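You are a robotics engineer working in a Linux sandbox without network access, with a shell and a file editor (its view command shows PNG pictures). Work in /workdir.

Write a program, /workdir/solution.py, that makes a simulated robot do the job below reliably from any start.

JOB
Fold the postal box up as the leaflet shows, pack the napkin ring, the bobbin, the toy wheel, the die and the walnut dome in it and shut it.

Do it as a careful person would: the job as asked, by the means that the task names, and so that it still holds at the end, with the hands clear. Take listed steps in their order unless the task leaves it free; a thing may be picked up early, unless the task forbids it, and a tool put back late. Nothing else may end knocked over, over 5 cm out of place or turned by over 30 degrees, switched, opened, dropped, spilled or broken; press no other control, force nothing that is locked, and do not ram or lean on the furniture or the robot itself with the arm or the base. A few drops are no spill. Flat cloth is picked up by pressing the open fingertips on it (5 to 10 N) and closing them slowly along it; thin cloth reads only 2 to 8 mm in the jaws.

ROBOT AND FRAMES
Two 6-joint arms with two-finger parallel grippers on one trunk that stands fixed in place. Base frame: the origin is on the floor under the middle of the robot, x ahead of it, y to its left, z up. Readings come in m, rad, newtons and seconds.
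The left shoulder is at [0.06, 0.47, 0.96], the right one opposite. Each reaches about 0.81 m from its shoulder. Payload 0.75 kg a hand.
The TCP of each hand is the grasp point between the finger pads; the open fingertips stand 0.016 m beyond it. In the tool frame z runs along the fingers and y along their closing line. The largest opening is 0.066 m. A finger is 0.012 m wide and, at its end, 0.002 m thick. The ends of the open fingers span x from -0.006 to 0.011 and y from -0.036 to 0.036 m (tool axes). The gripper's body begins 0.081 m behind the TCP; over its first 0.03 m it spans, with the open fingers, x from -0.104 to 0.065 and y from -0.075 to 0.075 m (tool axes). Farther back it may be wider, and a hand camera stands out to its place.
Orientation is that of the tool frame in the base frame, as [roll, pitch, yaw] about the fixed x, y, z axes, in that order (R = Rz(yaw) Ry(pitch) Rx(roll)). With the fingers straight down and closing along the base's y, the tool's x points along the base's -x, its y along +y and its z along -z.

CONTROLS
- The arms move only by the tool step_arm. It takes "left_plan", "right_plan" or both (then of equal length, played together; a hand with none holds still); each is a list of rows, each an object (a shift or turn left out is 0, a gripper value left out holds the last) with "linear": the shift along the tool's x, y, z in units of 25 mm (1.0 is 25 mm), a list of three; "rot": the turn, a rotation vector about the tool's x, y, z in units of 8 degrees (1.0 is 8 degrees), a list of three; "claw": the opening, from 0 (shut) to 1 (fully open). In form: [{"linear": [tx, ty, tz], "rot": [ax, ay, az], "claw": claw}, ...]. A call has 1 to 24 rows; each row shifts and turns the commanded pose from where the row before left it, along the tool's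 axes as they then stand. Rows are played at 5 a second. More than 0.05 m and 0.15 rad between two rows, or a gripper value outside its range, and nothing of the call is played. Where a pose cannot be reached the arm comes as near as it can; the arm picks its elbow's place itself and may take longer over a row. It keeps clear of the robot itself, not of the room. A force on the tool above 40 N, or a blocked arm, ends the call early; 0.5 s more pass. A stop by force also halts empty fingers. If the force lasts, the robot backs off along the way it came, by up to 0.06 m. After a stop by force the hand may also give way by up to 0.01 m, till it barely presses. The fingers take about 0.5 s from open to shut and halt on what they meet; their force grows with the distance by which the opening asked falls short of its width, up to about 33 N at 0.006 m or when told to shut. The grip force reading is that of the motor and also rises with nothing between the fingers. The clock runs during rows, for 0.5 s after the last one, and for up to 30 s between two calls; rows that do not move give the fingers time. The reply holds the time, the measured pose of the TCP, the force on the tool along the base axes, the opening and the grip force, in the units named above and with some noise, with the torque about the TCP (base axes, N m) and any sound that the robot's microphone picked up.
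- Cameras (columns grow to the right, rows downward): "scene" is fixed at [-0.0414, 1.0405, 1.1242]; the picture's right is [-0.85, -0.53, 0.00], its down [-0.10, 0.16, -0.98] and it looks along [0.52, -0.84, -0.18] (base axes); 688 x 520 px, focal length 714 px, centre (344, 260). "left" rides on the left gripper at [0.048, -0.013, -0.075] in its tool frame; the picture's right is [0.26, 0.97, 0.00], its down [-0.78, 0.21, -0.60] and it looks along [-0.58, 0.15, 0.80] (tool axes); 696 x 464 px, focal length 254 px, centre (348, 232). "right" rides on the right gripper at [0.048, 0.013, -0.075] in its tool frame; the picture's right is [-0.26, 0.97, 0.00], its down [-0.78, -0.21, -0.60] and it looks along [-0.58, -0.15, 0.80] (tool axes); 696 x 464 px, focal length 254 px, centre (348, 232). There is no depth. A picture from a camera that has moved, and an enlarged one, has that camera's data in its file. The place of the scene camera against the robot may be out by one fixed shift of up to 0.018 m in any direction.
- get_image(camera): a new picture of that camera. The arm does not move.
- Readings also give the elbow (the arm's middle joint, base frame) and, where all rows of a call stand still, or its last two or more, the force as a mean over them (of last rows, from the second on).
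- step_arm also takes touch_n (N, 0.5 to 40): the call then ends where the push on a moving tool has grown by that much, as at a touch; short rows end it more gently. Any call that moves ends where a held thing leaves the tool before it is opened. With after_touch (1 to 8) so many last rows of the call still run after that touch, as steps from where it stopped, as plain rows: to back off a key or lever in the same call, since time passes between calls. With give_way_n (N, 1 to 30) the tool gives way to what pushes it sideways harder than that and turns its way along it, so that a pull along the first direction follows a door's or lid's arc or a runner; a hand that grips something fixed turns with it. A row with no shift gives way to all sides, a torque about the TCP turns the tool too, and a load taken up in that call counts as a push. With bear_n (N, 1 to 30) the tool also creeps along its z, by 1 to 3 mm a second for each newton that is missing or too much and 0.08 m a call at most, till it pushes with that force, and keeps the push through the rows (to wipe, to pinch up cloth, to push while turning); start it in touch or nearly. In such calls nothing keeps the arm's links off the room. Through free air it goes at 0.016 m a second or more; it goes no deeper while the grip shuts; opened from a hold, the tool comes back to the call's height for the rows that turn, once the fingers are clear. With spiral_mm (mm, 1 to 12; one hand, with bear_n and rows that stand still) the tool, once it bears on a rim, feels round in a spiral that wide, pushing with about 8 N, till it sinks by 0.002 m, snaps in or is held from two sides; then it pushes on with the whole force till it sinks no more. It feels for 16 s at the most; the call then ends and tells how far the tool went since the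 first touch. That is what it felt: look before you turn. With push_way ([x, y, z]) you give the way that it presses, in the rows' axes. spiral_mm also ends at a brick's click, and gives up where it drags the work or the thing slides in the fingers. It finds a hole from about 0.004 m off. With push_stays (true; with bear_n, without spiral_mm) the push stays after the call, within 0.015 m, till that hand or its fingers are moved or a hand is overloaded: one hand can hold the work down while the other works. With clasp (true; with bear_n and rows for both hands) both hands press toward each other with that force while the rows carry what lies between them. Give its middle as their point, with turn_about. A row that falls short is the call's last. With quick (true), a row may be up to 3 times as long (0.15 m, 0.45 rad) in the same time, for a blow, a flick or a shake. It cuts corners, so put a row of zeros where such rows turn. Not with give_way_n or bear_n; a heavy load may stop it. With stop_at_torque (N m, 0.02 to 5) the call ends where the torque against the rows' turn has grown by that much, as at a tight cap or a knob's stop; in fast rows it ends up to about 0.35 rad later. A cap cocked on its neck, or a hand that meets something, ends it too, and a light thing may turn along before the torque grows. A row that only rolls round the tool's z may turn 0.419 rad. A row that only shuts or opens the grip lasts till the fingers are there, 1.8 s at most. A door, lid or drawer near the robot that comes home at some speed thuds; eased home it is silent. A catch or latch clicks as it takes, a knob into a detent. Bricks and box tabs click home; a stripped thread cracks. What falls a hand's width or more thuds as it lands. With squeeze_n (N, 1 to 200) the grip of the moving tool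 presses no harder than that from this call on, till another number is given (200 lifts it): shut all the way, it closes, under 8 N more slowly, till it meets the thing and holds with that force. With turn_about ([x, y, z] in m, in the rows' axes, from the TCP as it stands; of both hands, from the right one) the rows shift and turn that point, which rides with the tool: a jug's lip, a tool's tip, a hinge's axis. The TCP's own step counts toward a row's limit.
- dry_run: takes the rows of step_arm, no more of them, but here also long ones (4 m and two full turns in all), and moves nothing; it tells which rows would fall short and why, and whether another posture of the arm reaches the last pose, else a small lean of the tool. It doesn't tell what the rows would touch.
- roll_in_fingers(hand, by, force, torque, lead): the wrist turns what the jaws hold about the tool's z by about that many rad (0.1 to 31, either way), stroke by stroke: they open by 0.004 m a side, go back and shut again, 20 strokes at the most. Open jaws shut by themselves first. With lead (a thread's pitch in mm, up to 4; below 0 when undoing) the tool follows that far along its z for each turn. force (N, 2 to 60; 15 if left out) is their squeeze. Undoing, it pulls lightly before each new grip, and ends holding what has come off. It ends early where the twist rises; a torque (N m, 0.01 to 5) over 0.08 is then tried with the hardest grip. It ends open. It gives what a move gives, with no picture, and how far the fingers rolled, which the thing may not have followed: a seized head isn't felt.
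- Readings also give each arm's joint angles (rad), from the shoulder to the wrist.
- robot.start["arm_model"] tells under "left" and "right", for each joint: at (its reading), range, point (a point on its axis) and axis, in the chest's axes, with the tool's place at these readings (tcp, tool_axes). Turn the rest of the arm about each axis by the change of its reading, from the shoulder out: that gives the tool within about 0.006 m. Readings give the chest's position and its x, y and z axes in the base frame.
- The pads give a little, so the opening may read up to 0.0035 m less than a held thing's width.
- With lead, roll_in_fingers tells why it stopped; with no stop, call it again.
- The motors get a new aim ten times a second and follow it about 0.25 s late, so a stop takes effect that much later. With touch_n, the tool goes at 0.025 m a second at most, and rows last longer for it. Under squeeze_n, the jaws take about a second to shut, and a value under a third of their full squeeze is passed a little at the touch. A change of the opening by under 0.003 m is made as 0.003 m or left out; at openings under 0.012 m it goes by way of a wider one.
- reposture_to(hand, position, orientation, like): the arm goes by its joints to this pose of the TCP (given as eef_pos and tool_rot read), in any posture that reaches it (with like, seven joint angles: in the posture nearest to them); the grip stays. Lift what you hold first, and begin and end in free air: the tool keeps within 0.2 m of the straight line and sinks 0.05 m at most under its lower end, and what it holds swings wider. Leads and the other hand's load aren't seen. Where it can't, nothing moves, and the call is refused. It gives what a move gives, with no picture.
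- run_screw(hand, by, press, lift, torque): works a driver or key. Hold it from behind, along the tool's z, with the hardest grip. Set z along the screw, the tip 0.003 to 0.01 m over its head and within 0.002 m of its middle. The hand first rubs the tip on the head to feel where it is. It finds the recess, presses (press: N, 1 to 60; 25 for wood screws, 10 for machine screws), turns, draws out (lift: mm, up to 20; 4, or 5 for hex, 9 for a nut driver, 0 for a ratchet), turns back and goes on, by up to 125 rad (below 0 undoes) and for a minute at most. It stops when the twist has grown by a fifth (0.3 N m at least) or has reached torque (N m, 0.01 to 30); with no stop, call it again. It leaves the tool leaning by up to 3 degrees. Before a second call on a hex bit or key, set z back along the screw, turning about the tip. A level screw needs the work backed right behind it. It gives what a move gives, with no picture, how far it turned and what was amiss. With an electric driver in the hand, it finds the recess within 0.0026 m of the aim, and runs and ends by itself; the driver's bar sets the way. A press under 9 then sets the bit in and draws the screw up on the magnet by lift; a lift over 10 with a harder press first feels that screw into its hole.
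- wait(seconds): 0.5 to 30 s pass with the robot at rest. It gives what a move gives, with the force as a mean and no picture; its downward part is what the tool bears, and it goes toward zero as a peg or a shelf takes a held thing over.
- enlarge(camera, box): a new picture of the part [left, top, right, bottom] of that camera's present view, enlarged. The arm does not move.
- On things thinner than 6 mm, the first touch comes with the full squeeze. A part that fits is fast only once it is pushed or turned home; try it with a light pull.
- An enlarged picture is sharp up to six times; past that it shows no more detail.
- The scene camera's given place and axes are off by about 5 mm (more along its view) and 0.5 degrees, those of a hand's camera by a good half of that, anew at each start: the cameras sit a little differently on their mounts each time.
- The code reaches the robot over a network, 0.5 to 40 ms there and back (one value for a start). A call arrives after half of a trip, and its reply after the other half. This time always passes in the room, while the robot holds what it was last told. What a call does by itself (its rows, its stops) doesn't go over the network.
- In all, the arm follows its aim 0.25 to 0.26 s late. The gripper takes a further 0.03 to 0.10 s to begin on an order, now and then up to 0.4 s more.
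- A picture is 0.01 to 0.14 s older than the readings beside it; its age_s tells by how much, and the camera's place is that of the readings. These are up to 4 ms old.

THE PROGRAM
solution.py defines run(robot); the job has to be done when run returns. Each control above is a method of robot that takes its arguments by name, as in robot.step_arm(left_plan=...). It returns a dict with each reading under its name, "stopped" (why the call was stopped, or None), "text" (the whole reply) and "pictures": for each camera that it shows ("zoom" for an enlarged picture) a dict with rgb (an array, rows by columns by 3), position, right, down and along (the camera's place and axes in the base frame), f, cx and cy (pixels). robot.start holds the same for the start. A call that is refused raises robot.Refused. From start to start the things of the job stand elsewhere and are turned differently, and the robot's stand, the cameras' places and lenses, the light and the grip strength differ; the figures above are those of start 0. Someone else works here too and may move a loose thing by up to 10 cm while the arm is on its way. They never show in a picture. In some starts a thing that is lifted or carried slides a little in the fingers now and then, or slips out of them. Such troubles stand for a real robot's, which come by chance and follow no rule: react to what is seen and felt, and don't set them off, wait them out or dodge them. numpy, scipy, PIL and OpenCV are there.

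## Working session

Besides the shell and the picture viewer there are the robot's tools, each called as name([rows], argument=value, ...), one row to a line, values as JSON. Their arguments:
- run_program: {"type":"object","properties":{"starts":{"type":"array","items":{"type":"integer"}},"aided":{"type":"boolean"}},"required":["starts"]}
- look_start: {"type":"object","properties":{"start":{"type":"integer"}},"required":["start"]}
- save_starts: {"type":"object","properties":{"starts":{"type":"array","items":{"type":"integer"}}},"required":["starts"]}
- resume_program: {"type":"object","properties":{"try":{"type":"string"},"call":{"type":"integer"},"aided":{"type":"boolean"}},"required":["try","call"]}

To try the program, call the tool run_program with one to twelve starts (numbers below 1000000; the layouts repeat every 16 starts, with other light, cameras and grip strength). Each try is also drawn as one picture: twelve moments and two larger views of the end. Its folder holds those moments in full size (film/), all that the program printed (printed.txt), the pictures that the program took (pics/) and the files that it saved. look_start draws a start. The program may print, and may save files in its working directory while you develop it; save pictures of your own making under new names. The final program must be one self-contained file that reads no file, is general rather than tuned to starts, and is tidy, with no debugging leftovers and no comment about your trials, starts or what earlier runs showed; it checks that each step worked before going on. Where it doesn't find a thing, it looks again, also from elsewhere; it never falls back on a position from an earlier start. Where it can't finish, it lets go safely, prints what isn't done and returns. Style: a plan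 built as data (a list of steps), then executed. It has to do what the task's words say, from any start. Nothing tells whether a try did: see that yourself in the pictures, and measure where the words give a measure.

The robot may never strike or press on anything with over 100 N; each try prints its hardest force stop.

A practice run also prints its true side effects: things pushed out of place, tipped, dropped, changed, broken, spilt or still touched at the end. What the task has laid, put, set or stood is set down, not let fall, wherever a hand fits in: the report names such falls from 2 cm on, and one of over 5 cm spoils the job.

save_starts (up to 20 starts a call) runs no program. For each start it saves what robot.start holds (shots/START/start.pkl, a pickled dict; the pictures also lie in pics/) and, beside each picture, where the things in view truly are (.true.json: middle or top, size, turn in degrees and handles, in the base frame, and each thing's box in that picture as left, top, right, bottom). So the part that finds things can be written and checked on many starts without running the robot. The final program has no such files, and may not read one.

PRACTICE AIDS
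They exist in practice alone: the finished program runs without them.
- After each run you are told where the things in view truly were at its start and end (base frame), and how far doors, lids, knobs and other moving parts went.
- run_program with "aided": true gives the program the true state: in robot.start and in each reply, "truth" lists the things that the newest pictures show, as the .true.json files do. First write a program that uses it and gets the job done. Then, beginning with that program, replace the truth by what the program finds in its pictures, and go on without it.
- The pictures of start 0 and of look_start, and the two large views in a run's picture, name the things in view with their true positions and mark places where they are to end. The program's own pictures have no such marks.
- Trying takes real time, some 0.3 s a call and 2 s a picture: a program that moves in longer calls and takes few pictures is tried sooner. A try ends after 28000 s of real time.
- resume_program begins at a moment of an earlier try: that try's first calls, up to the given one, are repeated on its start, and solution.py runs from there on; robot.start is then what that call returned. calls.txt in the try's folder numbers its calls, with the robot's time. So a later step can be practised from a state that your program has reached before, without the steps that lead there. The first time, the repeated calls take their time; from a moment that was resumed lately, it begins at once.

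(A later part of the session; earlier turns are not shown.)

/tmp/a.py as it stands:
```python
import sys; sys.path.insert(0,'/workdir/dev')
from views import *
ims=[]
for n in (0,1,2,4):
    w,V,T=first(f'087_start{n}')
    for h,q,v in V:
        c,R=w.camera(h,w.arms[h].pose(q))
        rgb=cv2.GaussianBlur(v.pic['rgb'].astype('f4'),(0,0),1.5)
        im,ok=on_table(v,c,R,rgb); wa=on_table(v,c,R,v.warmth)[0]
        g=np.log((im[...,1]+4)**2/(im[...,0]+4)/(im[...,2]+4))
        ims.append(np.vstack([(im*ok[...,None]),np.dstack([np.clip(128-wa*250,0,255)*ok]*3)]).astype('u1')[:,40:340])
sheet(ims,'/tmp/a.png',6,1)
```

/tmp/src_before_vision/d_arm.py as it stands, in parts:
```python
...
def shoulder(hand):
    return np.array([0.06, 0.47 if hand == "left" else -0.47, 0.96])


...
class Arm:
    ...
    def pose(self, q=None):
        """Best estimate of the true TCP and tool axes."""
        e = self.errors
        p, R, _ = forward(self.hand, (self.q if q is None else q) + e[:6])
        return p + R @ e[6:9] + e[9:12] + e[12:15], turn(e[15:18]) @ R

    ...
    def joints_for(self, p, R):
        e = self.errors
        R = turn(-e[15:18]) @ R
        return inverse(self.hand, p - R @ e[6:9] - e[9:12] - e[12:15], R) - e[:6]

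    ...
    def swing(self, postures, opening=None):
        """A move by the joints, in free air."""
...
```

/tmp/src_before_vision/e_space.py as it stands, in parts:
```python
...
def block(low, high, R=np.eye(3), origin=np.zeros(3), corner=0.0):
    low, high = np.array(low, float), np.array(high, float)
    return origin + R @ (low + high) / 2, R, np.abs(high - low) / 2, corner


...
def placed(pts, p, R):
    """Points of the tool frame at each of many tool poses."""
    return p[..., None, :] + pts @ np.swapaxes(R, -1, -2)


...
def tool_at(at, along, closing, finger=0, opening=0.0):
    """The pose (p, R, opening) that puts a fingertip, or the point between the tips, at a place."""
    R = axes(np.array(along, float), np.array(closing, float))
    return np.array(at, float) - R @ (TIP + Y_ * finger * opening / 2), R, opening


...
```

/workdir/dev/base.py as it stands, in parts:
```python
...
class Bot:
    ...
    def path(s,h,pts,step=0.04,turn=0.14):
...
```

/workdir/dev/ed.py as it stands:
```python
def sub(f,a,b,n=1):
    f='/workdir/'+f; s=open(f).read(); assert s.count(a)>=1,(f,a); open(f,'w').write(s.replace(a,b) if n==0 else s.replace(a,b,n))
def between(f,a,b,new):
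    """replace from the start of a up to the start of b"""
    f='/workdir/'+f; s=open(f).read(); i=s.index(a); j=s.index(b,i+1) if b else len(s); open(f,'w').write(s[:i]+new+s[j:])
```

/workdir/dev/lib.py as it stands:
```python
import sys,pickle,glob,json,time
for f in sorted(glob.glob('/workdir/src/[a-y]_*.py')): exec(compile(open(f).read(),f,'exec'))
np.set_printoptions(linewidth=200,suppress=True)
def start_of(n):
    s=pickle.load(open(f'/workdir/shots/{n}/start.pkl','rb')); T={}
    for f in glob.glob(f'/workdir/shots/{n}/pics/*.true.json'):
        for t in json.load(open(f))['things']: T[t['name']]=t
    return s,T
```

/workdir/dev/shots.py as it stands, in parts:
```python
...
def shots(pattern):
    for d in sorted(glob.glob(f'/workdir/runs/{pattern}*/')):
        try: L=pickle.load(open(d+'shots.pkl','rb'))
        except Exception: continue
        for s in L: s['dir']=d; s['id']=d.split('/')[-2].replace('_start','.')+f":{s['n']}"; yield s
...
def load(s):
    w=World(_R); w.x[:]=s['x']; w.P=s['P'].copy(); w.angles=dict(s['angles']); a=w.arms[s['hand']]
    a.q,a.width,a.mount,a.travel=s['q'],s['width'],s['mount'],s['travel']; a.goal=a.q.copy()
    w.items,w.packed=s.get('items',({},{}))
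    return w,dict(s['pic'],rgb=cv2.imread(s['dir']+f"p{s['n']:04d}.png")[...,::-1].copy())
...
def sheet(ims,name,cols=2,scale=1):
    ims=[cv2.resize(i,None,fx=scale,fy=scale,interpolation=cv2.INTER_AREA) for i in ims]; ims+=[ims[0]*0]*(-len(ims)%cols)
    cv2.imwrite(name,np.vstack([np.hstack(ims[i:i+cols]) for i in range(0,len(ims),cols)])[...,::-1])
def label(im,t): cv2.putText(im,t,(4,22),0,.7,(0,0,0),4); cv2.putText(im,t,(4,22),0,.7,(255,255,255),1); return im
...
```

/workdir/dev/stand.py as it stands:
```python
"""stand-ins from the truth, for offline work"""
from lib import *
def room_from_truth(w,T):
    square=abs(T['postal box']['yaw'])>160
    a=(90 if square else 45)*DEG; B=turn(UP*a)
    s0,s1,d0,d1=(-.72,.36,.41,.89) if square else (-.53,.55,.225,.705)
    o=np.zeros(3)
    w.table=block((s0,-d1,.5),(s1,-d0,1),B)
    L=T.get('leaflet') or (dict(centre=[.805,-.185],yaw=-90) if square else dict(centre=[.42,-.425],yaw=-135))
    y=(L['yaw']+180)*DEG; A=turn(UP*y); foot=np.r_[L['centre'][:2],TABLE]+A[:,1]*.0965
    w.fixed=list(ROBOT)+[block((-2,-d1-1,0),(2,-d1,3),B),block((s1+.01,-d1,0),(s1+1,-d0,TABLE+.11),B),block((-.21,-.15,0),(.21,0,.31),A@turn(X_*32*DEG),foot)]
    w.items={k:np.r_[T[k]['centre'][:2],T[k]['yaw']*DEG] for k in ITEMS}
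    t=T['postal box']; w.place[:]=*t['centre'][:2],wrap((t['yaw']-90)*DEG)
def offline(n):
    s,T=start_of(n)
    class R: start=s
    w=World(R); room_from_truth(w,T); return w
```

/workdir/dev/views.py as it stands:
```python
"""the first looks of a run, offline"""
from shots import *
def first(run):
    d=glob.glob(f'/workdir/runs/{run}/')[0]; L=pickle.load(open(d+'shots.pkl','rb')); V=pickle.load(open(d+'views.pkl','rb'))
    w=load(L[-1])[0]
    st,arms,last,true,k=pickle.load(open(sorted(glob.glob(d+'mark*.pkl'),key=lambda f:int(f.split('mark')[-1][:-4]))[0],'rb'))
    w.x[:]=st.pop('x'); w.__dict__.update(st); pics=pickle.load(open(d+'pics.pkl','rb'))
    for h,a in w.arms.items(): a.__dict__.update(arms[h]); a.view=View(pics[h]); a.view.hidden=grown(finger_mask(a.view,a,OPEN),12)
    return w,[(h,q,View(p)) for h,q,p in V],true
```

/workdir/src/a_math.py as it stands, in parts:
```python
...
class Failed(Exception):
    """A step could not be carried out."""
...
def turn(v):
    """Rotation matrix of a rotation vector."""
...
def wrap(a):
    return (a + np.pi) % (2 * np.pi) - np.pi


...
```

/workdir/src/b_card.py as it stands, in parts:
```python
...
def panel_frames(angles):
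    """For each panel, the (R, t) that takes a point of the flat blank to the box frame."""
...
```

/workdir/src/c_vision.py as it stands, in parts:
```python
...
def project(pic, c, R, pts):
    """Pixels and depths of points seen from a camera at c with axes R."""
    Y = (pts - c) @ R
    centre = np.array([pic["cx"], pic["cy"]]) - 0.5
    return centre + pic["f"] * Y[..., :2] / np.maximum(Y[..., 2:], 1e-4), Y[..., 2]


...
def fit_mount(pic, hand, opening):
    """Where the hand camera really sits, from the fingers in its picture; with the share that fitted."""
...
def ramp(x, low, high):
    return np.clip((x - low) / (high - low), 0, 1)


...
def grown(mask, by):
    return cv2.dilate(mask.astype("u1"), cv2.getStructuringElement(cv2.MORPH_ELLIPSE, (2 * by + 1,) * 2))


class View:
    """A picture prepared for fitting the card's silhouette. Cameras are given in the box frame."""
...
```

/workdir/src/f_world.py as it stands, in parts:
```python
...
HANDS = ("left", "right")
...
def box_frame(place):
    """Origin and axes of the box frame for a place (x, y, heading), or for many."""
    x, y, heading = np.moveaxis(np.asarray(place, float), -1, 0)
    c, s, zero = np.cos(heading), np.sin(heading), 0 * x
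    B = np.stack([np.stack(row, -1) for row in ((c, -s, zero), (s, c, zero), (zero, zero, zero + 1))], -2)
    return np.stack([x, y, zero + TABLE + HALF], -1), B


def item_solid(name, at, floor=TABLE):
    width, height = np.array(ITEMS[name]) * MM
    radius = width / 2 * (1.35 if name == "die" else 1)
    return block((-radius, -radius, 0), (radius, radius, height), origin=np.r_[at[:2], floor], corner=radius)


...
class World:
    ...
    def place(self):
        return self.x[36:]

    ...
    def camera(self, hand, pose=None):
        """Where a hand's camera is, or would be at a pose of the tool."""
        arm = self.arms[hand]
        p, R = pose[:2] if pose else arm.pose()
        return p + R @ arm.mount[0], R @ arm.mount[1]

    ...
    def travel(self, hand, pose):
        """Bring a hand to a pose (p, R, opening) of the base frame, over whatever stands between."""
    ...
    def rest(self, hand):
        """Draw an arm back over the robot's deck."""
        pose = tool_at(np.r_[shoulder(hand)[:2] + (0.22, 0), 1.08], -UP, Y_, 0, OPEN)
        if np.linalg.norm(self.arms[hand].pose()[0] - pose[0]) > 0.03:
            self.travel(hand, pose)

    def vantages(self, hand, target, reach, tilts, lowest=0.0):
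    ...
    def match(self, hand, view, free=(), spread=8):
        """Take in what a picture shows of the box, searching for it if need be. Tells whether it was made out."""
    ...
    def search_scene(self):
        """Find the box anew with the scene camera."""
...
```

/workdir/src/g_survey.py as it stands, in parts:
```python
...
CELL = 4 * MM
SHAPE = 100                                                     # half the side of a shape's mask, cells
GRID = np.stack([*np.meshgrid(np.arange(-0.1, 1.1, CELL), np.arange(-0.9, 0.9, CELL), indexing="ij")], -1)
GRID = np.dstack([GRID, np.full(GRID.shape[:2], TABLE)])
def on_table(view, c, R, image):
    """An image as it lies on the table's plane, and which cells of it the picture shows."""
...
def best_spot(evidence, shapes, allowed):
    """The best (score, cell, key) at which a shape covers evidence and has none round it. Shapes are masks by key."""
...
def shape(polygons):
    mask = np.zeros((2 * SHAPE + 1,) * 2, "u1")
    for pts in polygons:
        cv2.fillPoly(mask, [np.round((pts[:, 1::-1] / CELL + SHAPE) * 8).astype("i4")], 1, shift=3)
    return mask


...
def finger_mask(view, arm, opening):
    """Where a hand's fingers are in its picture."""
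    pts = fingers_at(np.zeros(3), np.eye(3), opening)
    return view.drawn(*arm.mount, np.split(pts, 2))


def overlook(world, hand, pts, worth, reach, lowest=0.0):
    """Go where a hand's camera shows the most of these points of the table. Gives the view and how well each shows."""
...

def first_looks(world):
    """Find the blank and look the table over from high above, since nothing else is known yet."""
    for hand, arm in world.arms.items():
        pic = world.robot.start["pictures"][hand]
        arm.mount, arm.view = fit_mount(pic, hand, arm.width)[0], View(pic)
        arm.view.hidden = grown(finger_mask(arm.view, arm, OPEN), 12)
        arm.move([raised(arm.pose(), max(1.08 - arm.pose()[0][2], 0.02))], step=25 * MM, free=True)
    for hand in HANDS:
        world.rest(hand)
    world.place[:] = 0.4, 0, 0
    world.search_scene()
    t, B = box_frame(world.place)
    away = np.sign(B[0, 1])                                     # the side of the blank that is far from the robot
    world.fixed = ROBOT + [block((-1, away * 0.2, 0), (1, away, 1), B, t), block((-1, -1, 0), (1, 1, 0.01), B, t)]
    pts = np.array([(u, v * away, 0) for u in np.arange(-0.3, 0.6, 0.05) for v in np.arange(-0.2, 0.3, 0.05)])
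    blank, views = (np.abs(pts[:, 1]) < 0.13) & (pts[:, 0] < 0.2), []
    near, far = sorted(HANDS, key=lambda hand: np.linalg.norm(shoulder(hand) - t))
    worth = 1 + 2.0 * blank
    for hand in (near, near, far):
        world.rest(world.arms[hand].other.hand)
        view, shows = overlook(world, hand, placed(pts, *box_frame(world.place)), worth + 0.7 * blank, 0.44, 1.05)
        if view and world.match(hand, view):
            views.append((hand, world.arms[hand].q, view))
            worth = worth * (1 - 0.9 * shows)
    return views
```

View /tmp/a.png

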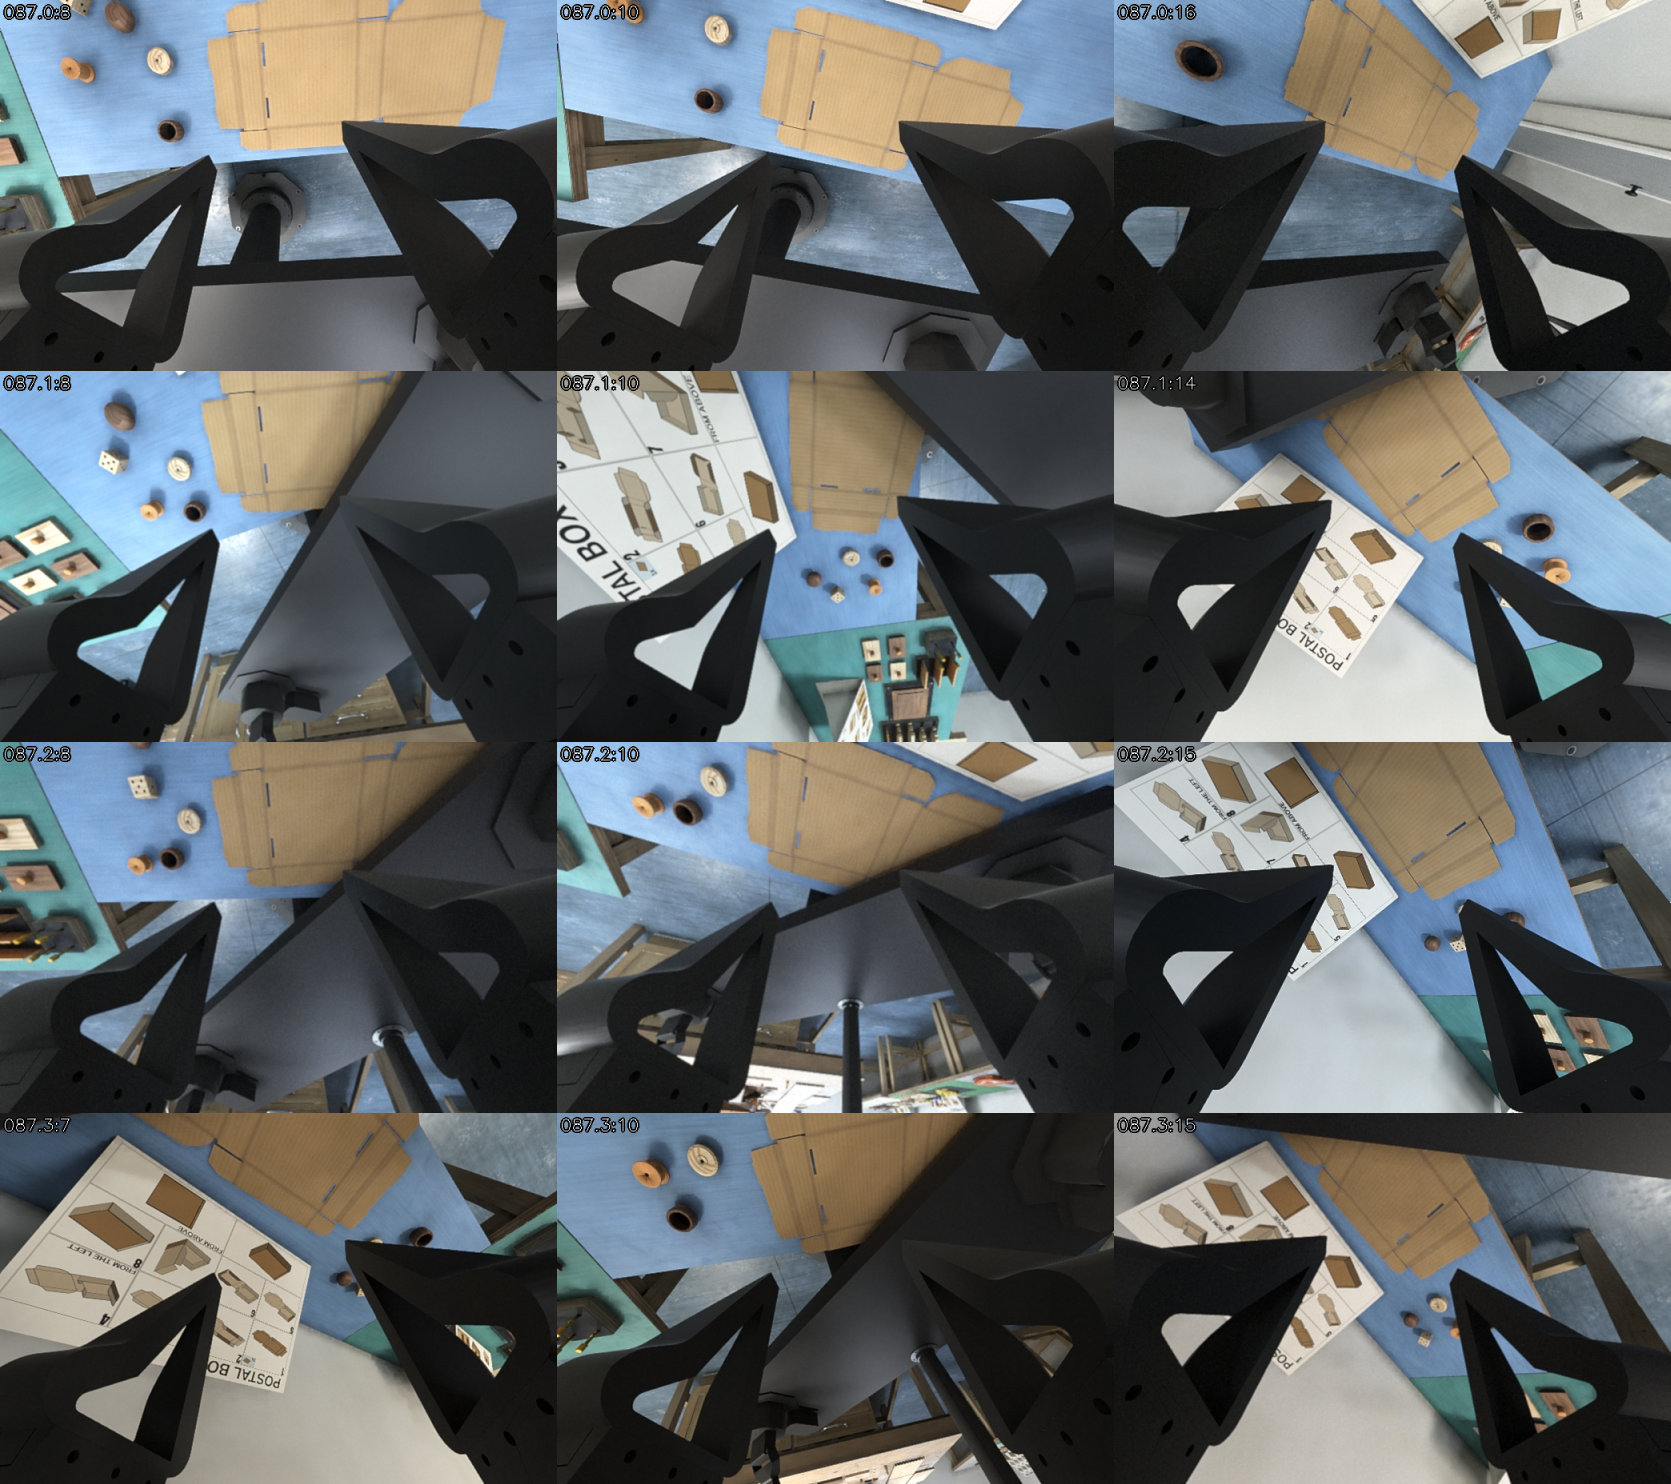

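```bash
cd /workdir && sed -i 's/    w=load(L\[-1\])\[0\]/    w=load(dict(L[-1],dir=d))[0]/' dev/views.py && python /tmp/a.py && echo ok
```

```text
ok
```

View /tmp/a.png

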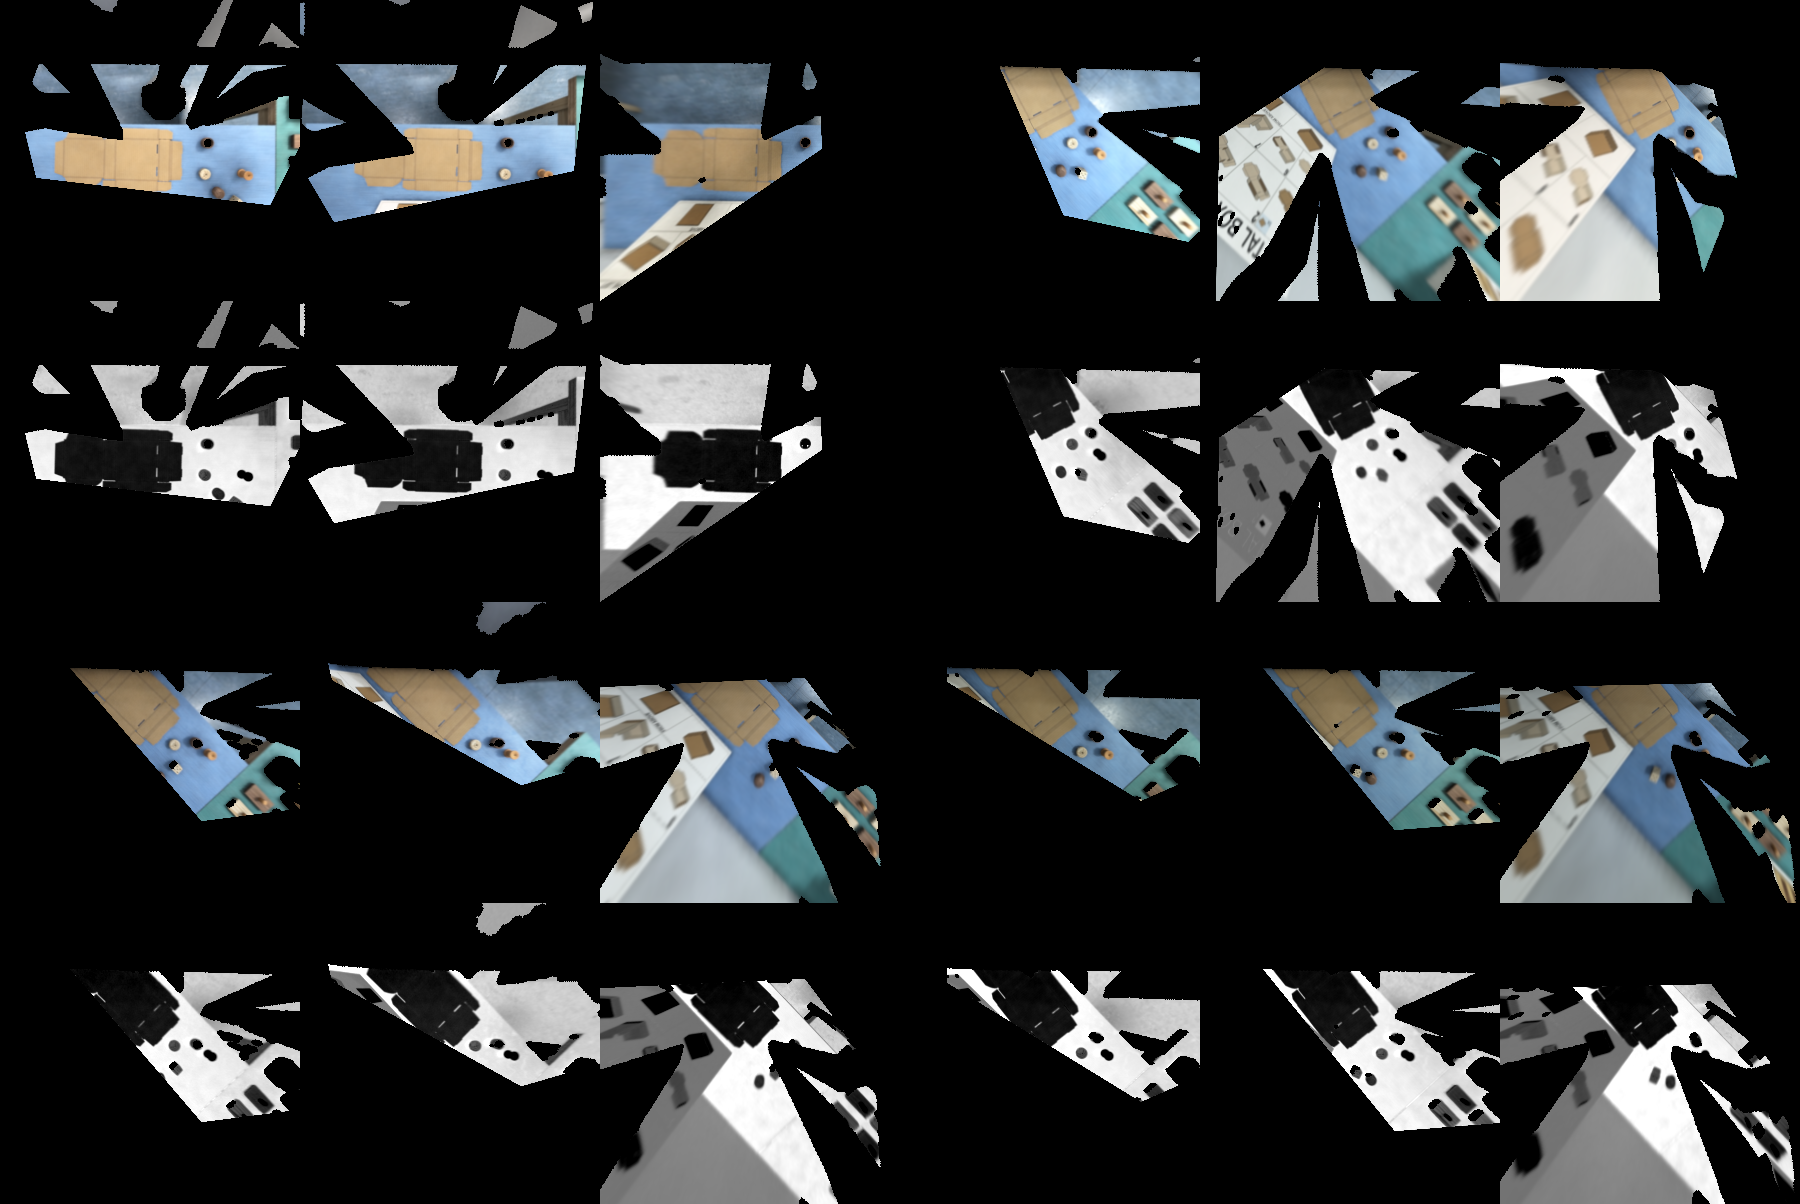

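```bash
cd /workdir && cat > /tmp/a.py <<'E'
import sys; sys.path.insert(0,'/workdir/dev')
from shots import *
ims=[];ev=[]
for s in list(shots('085'))+list(shots('086_start6')):
    if s['tag']=='spot':
        w,pic=load(s); c,R=s['cam']; name=s['name']; t=s['truth'][name]
        px=project(pic,c,R,np.array(t['centre']))[0].astype(int)
        im=np.pad(pic['rgb'],((90,90),(90,90),(0,0)))[px[1]:px[1]+180,px[0]:px[0]+180]
        f=cv2.GaussianBlur(im.astype('f4'),(0,0),1); b=np.log((f[...,2]+4)/(f[...,1]+4))
        ims.append(np.vstack([label(im.copy(),s['id'][4:]),np.dstack([np.clip(128+b*300,0,255)]*3).astype('u1')]))
print(len(ims)); sheet(ims[:12],'/tmp/a.png',6,1.5)
E
python /tmp/a.py
```

```text
21
```

View /tmp/a.png

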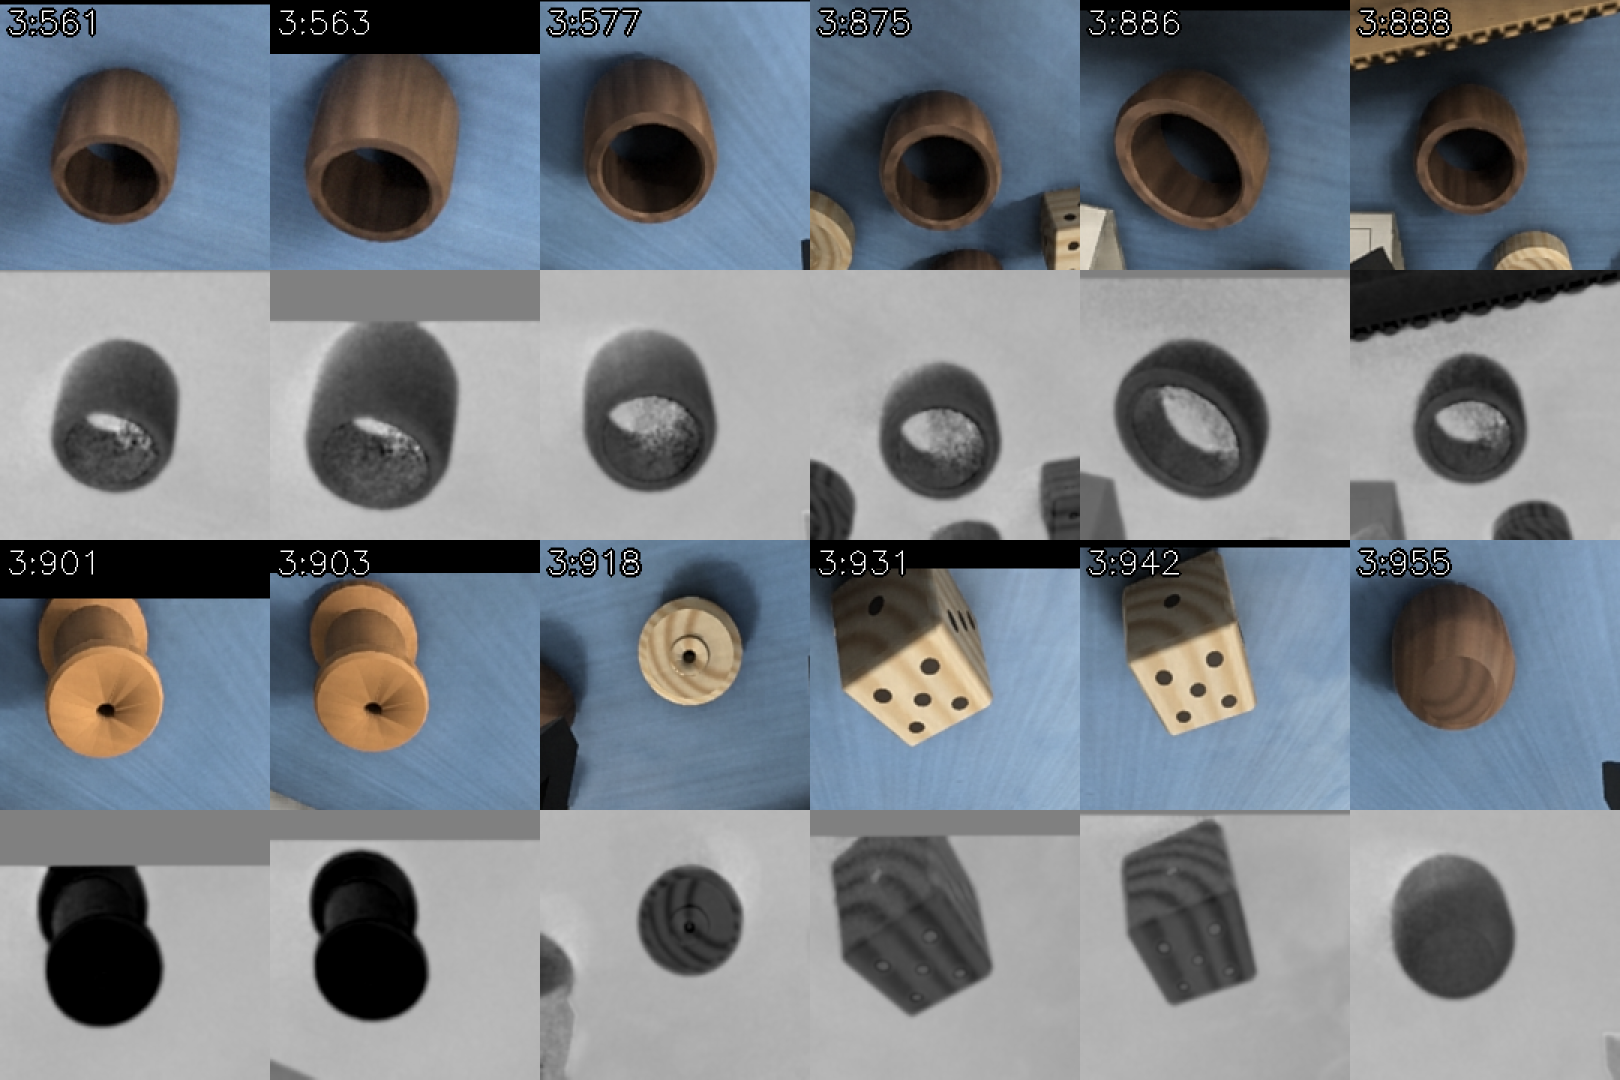

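```bash
cd /workdir && cat > /tmp/a.py <<'E'
import sys; sys.path.insert(0,'/workdir/dev')
from views import *
for n in (0,1,2,3,4,5,7):
    w,V,T=first(f'087_start{n}')
    for h,q,v in V:
        c,R=w.camera(h,w.arms[h].pose(q))
        f=cv2.GaussianBlur(v.pic['rgb'].astype('f4'),(0,0),1); b=np.log((f[...,2]+4)/(f[...,1]+4))
        level=np.percentile(b[(v.warmth<-.3)&(v.light>50)],70)
        im,ok=on_table(v,c,R,b-level); ev=on_table(v,c,R,v.warmth)[0]
        s,d=(GRID[...,1],GRID[...,0]) if n==0 else ((GRID[...,0]+GRID[...,1])*.707,(GRID[...,0]-GRID[...,1])*.707)
        d0,s1=(.41,.36) if n==0 else (.225,.55)
        out=[]
        for m in ((d>d0+.03)&(d<d0+.3)&(s<s1-.03)&(s>s1-.7),(d<d0-.03)&(d>d0-.15),(d>d0+.03)&(d<d0+.4)&(s>s1+.03)):
            m=m&ok&(ev<-.1); out.append(np.percentile(im[m],[3,20,50,80,97]).round(2) if m.sum()>20 else None)
        print(n,h[0],round(level,2),*out)
E
python /tmp/a.py
```

```text
0 r 0.2 [-0.06 -0.02 -0.01  0.01  0.02] [-0.22 -0.16 -0.08 -0.07 -0.06] [-0.24 -0.23 -0.23 -0.23 -0.22]
0 r 0.21 [-0.07 -0.03 -0.02 -0.    0.01] [-0.23 -0.13 -0.09 -0.07 -0.06] None
0 l 0.22 [-0.08 -0.01 -0.    0.01  0.03] [-0.12 -0.09 -0.08 -0.06 -0.05] None
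1 r 0.22 [-0.11 -0.05 -0.01  0.    0.04] [-0.16 -0.14 -0.12 -0.08 -0.07] [-0.24 -0.21 -0.2  -0.2  -0.2 ]
1 r 0.25 [-0.09 -0.03 -0.01  0.01  0.02] [-0.25 -0.23 -0.23 -0.18 -0.11] [-0.26 -0.23 -0.23 -0.22 -0.22]
1 l 0.2 [-0.09 -0.04 -0.    0.03  0.05] [-0.16 -0.13 -0.09 -0.07 -0.06] [-0.21 -0.21 -0.21 -0.2  -0.2 ]
2 r 0.24 [-0.06 -0.01 -0.    0.01  0.03] [-0.23 -0.22 -0.12 -0.09 -0.08] [-0.26 -0.23 -0.22 -0.22 -0.21]
2 r 0.2 [-0.09 -0.02 -0.    0.02  0.07] [-0.18 -0.11 -0.07 -0.05 -0.03] None
2 l 0.27 [-0.12 -0.01  0.    0.01  0.03] [-0.18 -0.14 -0.11 -0.1  -0.07] [-0.27 -0.25 -0.24 -0.24 -0.23]
3 r 0.19 [-0.14 -0.02 -0.01  0.    0.01] [-0.26 -0.25 -0.14 -0.13 -0.11] [-0.28 -0.27 -0.26 -0.26 -0.25]
3 r 0.18 [-0.04 -0.01 -0.    0.01  0.02] [-0.25 -0.18 -0.14 -0.09 -0.08] [-0.24 -0.24 -0.24 -0.24 -0.22]
3 l 0.21 [-0.13 -0.01 -0.    0.01  0.02] [-0.18 -0.13 -0.11 -0.09 -0.06] [-0.27 -0.26 -0.25 -0.25 -0.24]
4 r 0.19 [-0.08 -0.01  0.01  0.02  0.05] [-0.23 -0.18 -0.13 -0.1  -0.08] [-0.25 -0.23 -0.23 -0.22 -0.22]
4 r 0.18 [-0.05 -0.02 -0.    0.02  0.05] [-0.23 -0.21 -0.1  -0.07 -0.06] [-0.25 -0.21 -0.21 -0.21 -0.2 ]
4 l 0.27 [-0.12 -0.01  0.    0.01  0.03] [-0.25 -0.17 -0.12 -0.1  -0.07] [-0.29 -0.25 -0.25 -0.25 -0.24]
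5 r 0.18 [-0.06 -0.03 -0.01  0.01  0.03] [-0.15 -0.12 -0.1  -0.08 -0.07] [-0.23 -0.22 -0.22 -0.21 -0.21]
5 r 0.21 [-0.15 -0.13 -0.1  -0.06 -0.01] [-0.24 -0.17 -0.14 -0.12 -0.11] [-0.25 -0.25 -0.24 -0.24 -0.22]
7 r 0.2 [-0.08 -0.    0.02  0.05  0.07] [-0.2  -0.16 -0.12 -0.09 -0.06] None
7 r 0.21 [-0.07 -0.04 -0.01  0.    0.03] [-0.14 -0.12 -0.08 -0.07 -0.06] [-0.24 -0.21 -0.2  -0.2  -0.2 ]
7 l 0.24 [-0.11 -0.01  0.    0.01  0.03] [-0.16 -0.12 -0.1  -0.08 -0.06] [-0.26 -0.24 -0.23 -0.23 -0.23]
```

```bash
cd /workdir && cat > /tmp/e.py <<'E'
import sys; sys.path.insert(0,'/workdir/dev')
from ed import *
between('src/g_survey.py','def first_looks(world):',None,'''def first_looks(world):
    """Find the blank and look the table over from high above, since nothing else is known yet."""
    for hand, arm in world.arms.items():
        pic = world.robot.start["pictures"][hand]
        arm.mount, arm.view = fit_mount(pic, hand, arm.width)[0], View(pic)
        arm.view.hidden = grown(finger_mask(arm.view, arm, OPEN), 12)
        arm.swing([arm.q - [0, 0.25, 0, 0, 0, 0], arm.joints_for(*rest_pose(hand)[:2])])
    world.place[:] = 0.4, 0, 0
    world.search_scene()
    t, B = box_frame(world.place)
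    away = np.sign(B[0, 1])                                     # the side of the blank that is far from the robot
    world.fixed = ROBOT + [block((-1, away * 0.2, 0), (1, away, 1), B, t), block((-1, -1, 0), (1, 1, 0.01), B, t)]
    pts = np.array([(u, v * away, 0) for u in np.arange(-0.3, 0.6, 0.05) for v in np.arange(-0.2, 0.35, 0.05)])
    blank, views = (np.abs(pts[:, 1]) < 0.13) & (pts[:, 0] < 0.2), []
    near, far = sorted(HANDS, key=lambda hand: np.linalg.norm(shoulder(hand) - t))
    worth = 1 + 2.0 * blank
    for hand in (near, near, far, near, far):
        if len(views) < 3:
            world.rest(world.arms[hand].other.hand)
            view, shows = overlook(world, hand, placed(pts, *box_frame(world.place)), worth + 0.7 * blank, 0.44, 1.05)
            if view and world.match(hand, view):
                views.append((hand, world.arms[hand].q, view))
            worth = worth * (1 - 0.9 * shows)
    if not views:
        raise Failed("the blank can't be made out")
    return views


def table_map(world, views):
    """For each cell of the table's plane: 1 where a view shows the table's blue, -1 where all show something else."""
    t, B = box_frame(world.place)
    blank = cv2.warpAffine(shape((PANELS[name]["poly"] @ E[:, :2].T + at) @ B.T for name, (E, at) in panel_frames(world.angles).items()),
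                           np.c_[np.eye(2), (t - GRID[0, 0])[1::-1] / CELL - SHAPE], GRID.shape[1::-1])
    found = np.full(blank.shape, np.nan)
    for hand, q, view in views:
        rgb = np.log(cv2.GaussianBlur(view.pic["rgb"].astype("f4"), (0, 0), 1.5) + 4)
        blue, shown = on_table(view, *world.camera(hand, world.arms[hand].pose(q)), rgb @ np.float32([-1, -1, 2]))
        beside = blue[shown & (grown(blank, 7) > grown(blank, 2))]
        if len(beside):
            found = np.fmax(found, np.where(shown, 2 * ramp(blue - np.percentile(beside, 65), -0.2, -0.06) - 1, np.nan))
    return np.where(grown(blank, 2), 0, np.nan_to_num(found))


def reach_of(offsets, values):
    """How far out, over cells at these offsets, the table goes; with the evidence for it."""
    total = np.cumsum(np.bincount((offsets[offsets > 0] / CELL).astype(int), values[offsets > 0] + 0.02, 1))
    return total.max(), (total.argmax() + 1) * CELL


def find_room(world, views):
    """The table's edges, the wall behind it, what stands beyond its ends, and the leaflet."""
    found, (t, B) = table_map(world, views), box_frame(world.place)
    cells = (GRID - t) @ B
    close = (np.abs(cells[..., 0] - 0.1) < 0.7) & (np.abs(cells[..., 1]) < 0.55)
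    pts, values, away = (GRID - t)[close], found[close], np.sign(B[0, 1])

    def front(angle):
        s, d = (pts @ turn(UP * angle))[:, :2].T * [[1], [away]]
        near = (np.abs(s) < 0.4) & (d > -0.3)
        return *reach_of(-d[near], values[near] - 0.02), angle, s, d

    _, before, angle, s, d = max(map(front, world.place[2] + np.arange(-25, 25.1, 0.5) * DEG), key=lambda edge: edge[0])
    strip = (d > 0.02 - before) & (d < 0.3 - before)
    ends = [sign * reach_of(sign * s[strip], values[strip])[1] for sign in (-1, 1)]
    behind = reach_of(d, np.where((s > ends[0]) & (s < ends[1]), np.maximum(values, -0.1), 0) - 0.021)[1]
    B, low, high = turn(UP * angle), -away * before, away * behind
    world.table = block((ends[0], low, -0.2), (ends[1], high, 0.3), B, t)
    world.fixed = ROBOT + [block((-2, high, -1), (2, high + away, 2), B, t)]
    world.fixed += [block((end + sign * 0.01, low, -1), (end + sign, high, 0.11), B, t) for end, sign in zip(ends, (-1, 1))]
    foot = np.array([(-0.21, 0, 0), (0.21, 0, 0), (0.21, 0.06, 0), (-0.21, 0.06, 0)])
    headings = angle + (away < 0) * np.pi + np.arange(-12, 13) * DEG
    depth = (GRID - t) @ B[:, 1] * away
    score, at, heading = best_spot(-found, [(a, shape([foot @ turn(UP * a).T])) for a in headings],
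                                   (depth > 0.1) & (depth < behind - 0.05) & (np.abs((GRID - t) @ B[:, 0]) < 0.3))
    world.fixed.append(block((-0.21, -0.15, 0), (0.21, 0, 0.31), turn(UP * (heading + np.pi)) @ turn(X_ * 32 * DEG), np.r_[at, TABLE]))
    note_room(found, angle, before, behind, ends, score, at, heading)
''')
sub('src/f_world.py','''        pose = tool_at(np.r_[shoulder(hand)[:2] + (0.22, 0), 1.08], -UP, Y_, 0, OPEN)
        if np.linalg.norm(self.arms[hand].pose()[0] - pose[0]) > 0.03:
            self.travel(hand, pose)
''','''        if np.linalg.norm(self.arms[hand].pose()[0] - rest_pose(hand)[0]) > 0.03:
            self.travel(hand, rest_pose(hand))
''')
sub('src/f_world.py','def item_solid(','''def rest_pose(hand):
    return tool_at(np.r_[shoulder(hand)[:2] + (0.22, 0), 1.08], -UP, Y_, 0, OPEN)


def item_solid(''')
E
python /tmp/e.py; cat > /tmp/a.py <<'E'
import sys; sys.path.insert(0,'/workdir/dev')
from views import *
import lib
ims=[]
for run in sys.argv[1:]:
  for d in sorted(glob.glob(f'runs/{run}*/views.pkl')):
    w,V,T=first(d.split('/')[1])
    def nr(found,angle,before,behind,ends,score,at,heading):
        t=w.place[:2]; B=turn(UP*angle)[:2,:2]; s,dd=t@B*[1,-1]
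        L=T.get('leaflet'); e=None
        if L: y=(L['yaw']+180)*DEG; A=turn(UP*y); foot=np.r_[L['centre'][:2],TABLE]+A[:,1]*.0965; e=((at-foot[:2])@B/MM).round(),round(wrap(heading-y+np.pi)/DEG)
        print(d.split('/')[1],f'ang {angle/DEG:.1f} (box err {wrap(w.place[2]-(T["postal box"]["yaw"]-90)*DEG)/DEG:.1f}) near {dd-before:.3f} depth {before+behind:.3f} ends {(s+np.array(ends)).round(3)} leaflet {score:.2f}',e)
        im=np.dstack([(128+127*found).astype('u1')]*3); cell=lambda p:((p-GRID[0,0])[...,1::-1]/CELL).round().astype('i4')
        c,R,h,_=w.table; cv2.polylines(im,[cell(c+(np.array([(-1,-1,0),(1,-1,0),(1,1,0),(-1,1,0)])*h)@R.T)],True,(255,0,0))
        cv2.polylines(im,[cell(np.r_[at,0]+np.array([(-.21,0,0),(.21,0,0)])@turn(UP*heading).T)],False,(0,200,0),2)
        ims.append(im[:,30:370])
    lib.note_room=nr; t0=time.time(); find_room(w,V)
print(time.time()-t0); sheet(ims,'/tmp/a.png',4,1)
E
python /tmp/a.py 087
```

```text
087_start0 ang 89.0 (box err -0.5) near 0.396 depth 0.504 ends [-0.72   0.368] leaflet 0.35 None
087_start1 ang 3.0 (box err -2.0) near -0.027 depth 0.420 ends [0.248 0.82 ] leaflet 0.14 (array([166.,  24.]), -40)
087_start2 ang 20.5 (box err -2.5) near 0.081 depth 0.448 ends [-0.25   0.726] leaflet 0.18 (array([46., -7.]), -12)
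087_start3 ang 25.8 (box err 0.8) near 0.090 depth 0.692 ends [-0.3    0.712] leaflet 0.29 (array([38., 10.]), -6)
087_start4 ang 13.4 (box err -1.6) near 0.050 depth 0.456 ends [-0.187  0.789] leaflet 0.20 (array([76., -8.]), -22)
087_start5 ang 13.9 (box err -1.1) near 0.110 depth 0.620 ends [-0.205  1.079] leaflet 0.12 (array([-237., -105.]), -19)
087_start7 ang 23.8 (box err -0.2) near 0.074 depth 0.736 ends [-0.277  0.675] leaflet 0.27 (array([124.,  52.]), -10)
0.29395580291748047
```

```bash
cd /workdir && cat > /tmp/e.py <<'E'
import sys; sys.path.insert(0,'/workdir/dev')
from ed import *
between('src/g_survey.py','def reach_of(','    B, low, high =','''def reach_of(offsets, values):
    """The evidence that the table covers the cells up to some offset and none beyond, and that offset."""
    total = np.cumsum(np.bincount((offsets[offsets > 0] / CELL).astype(int), values[offsets > 0], 1))
    return total.max(), (total.argmax() + 1) * CELL


def find_room(world, views):
    """The table's edges, the wall behind it, what stands beyond its ends, and the leaflet."""
    found, (t, B) = table_map(world, views), box_frame(world.place)
    pts, values, away = (GRID - t).reshape(-1, 3), found.ravel(), np.sign(B[0, 1])
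    u, v = (pts @ B)[:, :2].T * [[1], [away]]
    near = (np.abs(u) < 0.4) & (v < 0.05) & (v > -0.4) & (values != 0)
    _, before, angle = max((*reach_of(0.4 - pts[near] @ level(a + np.pi / 2) * away, values[near]), a)
                           for a in world.place[2] + np.arange(-25, 25.1, 0.5) * DEG)
    before, (s, d) = before - 0.4, (pts @ turn(UP * angle))[:, :2].T * [[1], [away]]
    strip = (d > 0.02 - before) & (d < 0.3 - before) & (np.abs(s) < 0.7)
    ends = [sign * reach_of(sign * s[strip], values[strip] + 0.02)[1] for sign in (-1, 1)]
    strip = (s > ends[0]) & (s < ends[1])
    behind = reach_of(d[strip], np.maximum(values[strip], 0) - 0.01)[1]
''')
E
python /tmp/e.py; python /tmp/a.py 087
```

```text
087_start0 ang 89.0 (box err -0.5) near 0.396 depth 0.504 ends [-0.72   0.368] leaflet 0.35 None
087_start1 ang 40.0 (box err -2.0) near 0.183 depth 0.536 ends [-0.534  0.594] leaflet 0.48 (array([3., 3.]), -1)
087_start2 ang 42.5 (box err -2.5) near 0.193 depth 0.496 ends [-0.591  0.577] leaflet 0.37 (array([13.,  1.]), -1)
087_start3 ang 46.8 (box err 0.8) near 0.206 depth 0.492 ends [-0.671  0.553] leaflet 0.47 (array([20., -1.]), 1)
087_start4 ang 42.9 (box err -1.6) near 0.191 depth 0.496 ends [-0.593  0.575] leaflet 0.39 (array([15.,  5.]), -2)
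087_start5 ang 36.4 (box err -1.1) near 0.229 depth 0.456 ends [-0.514  0.606] leaflet 0.32 (array([-64., -11.]), 0)
087_start7 ang 44.8 (box err -0.2) near 0.199 depth 0.488 ends [-0.619  0.553] leaflet 0.49 (array([7., 7.]), 1)
0.1322481632232666
```

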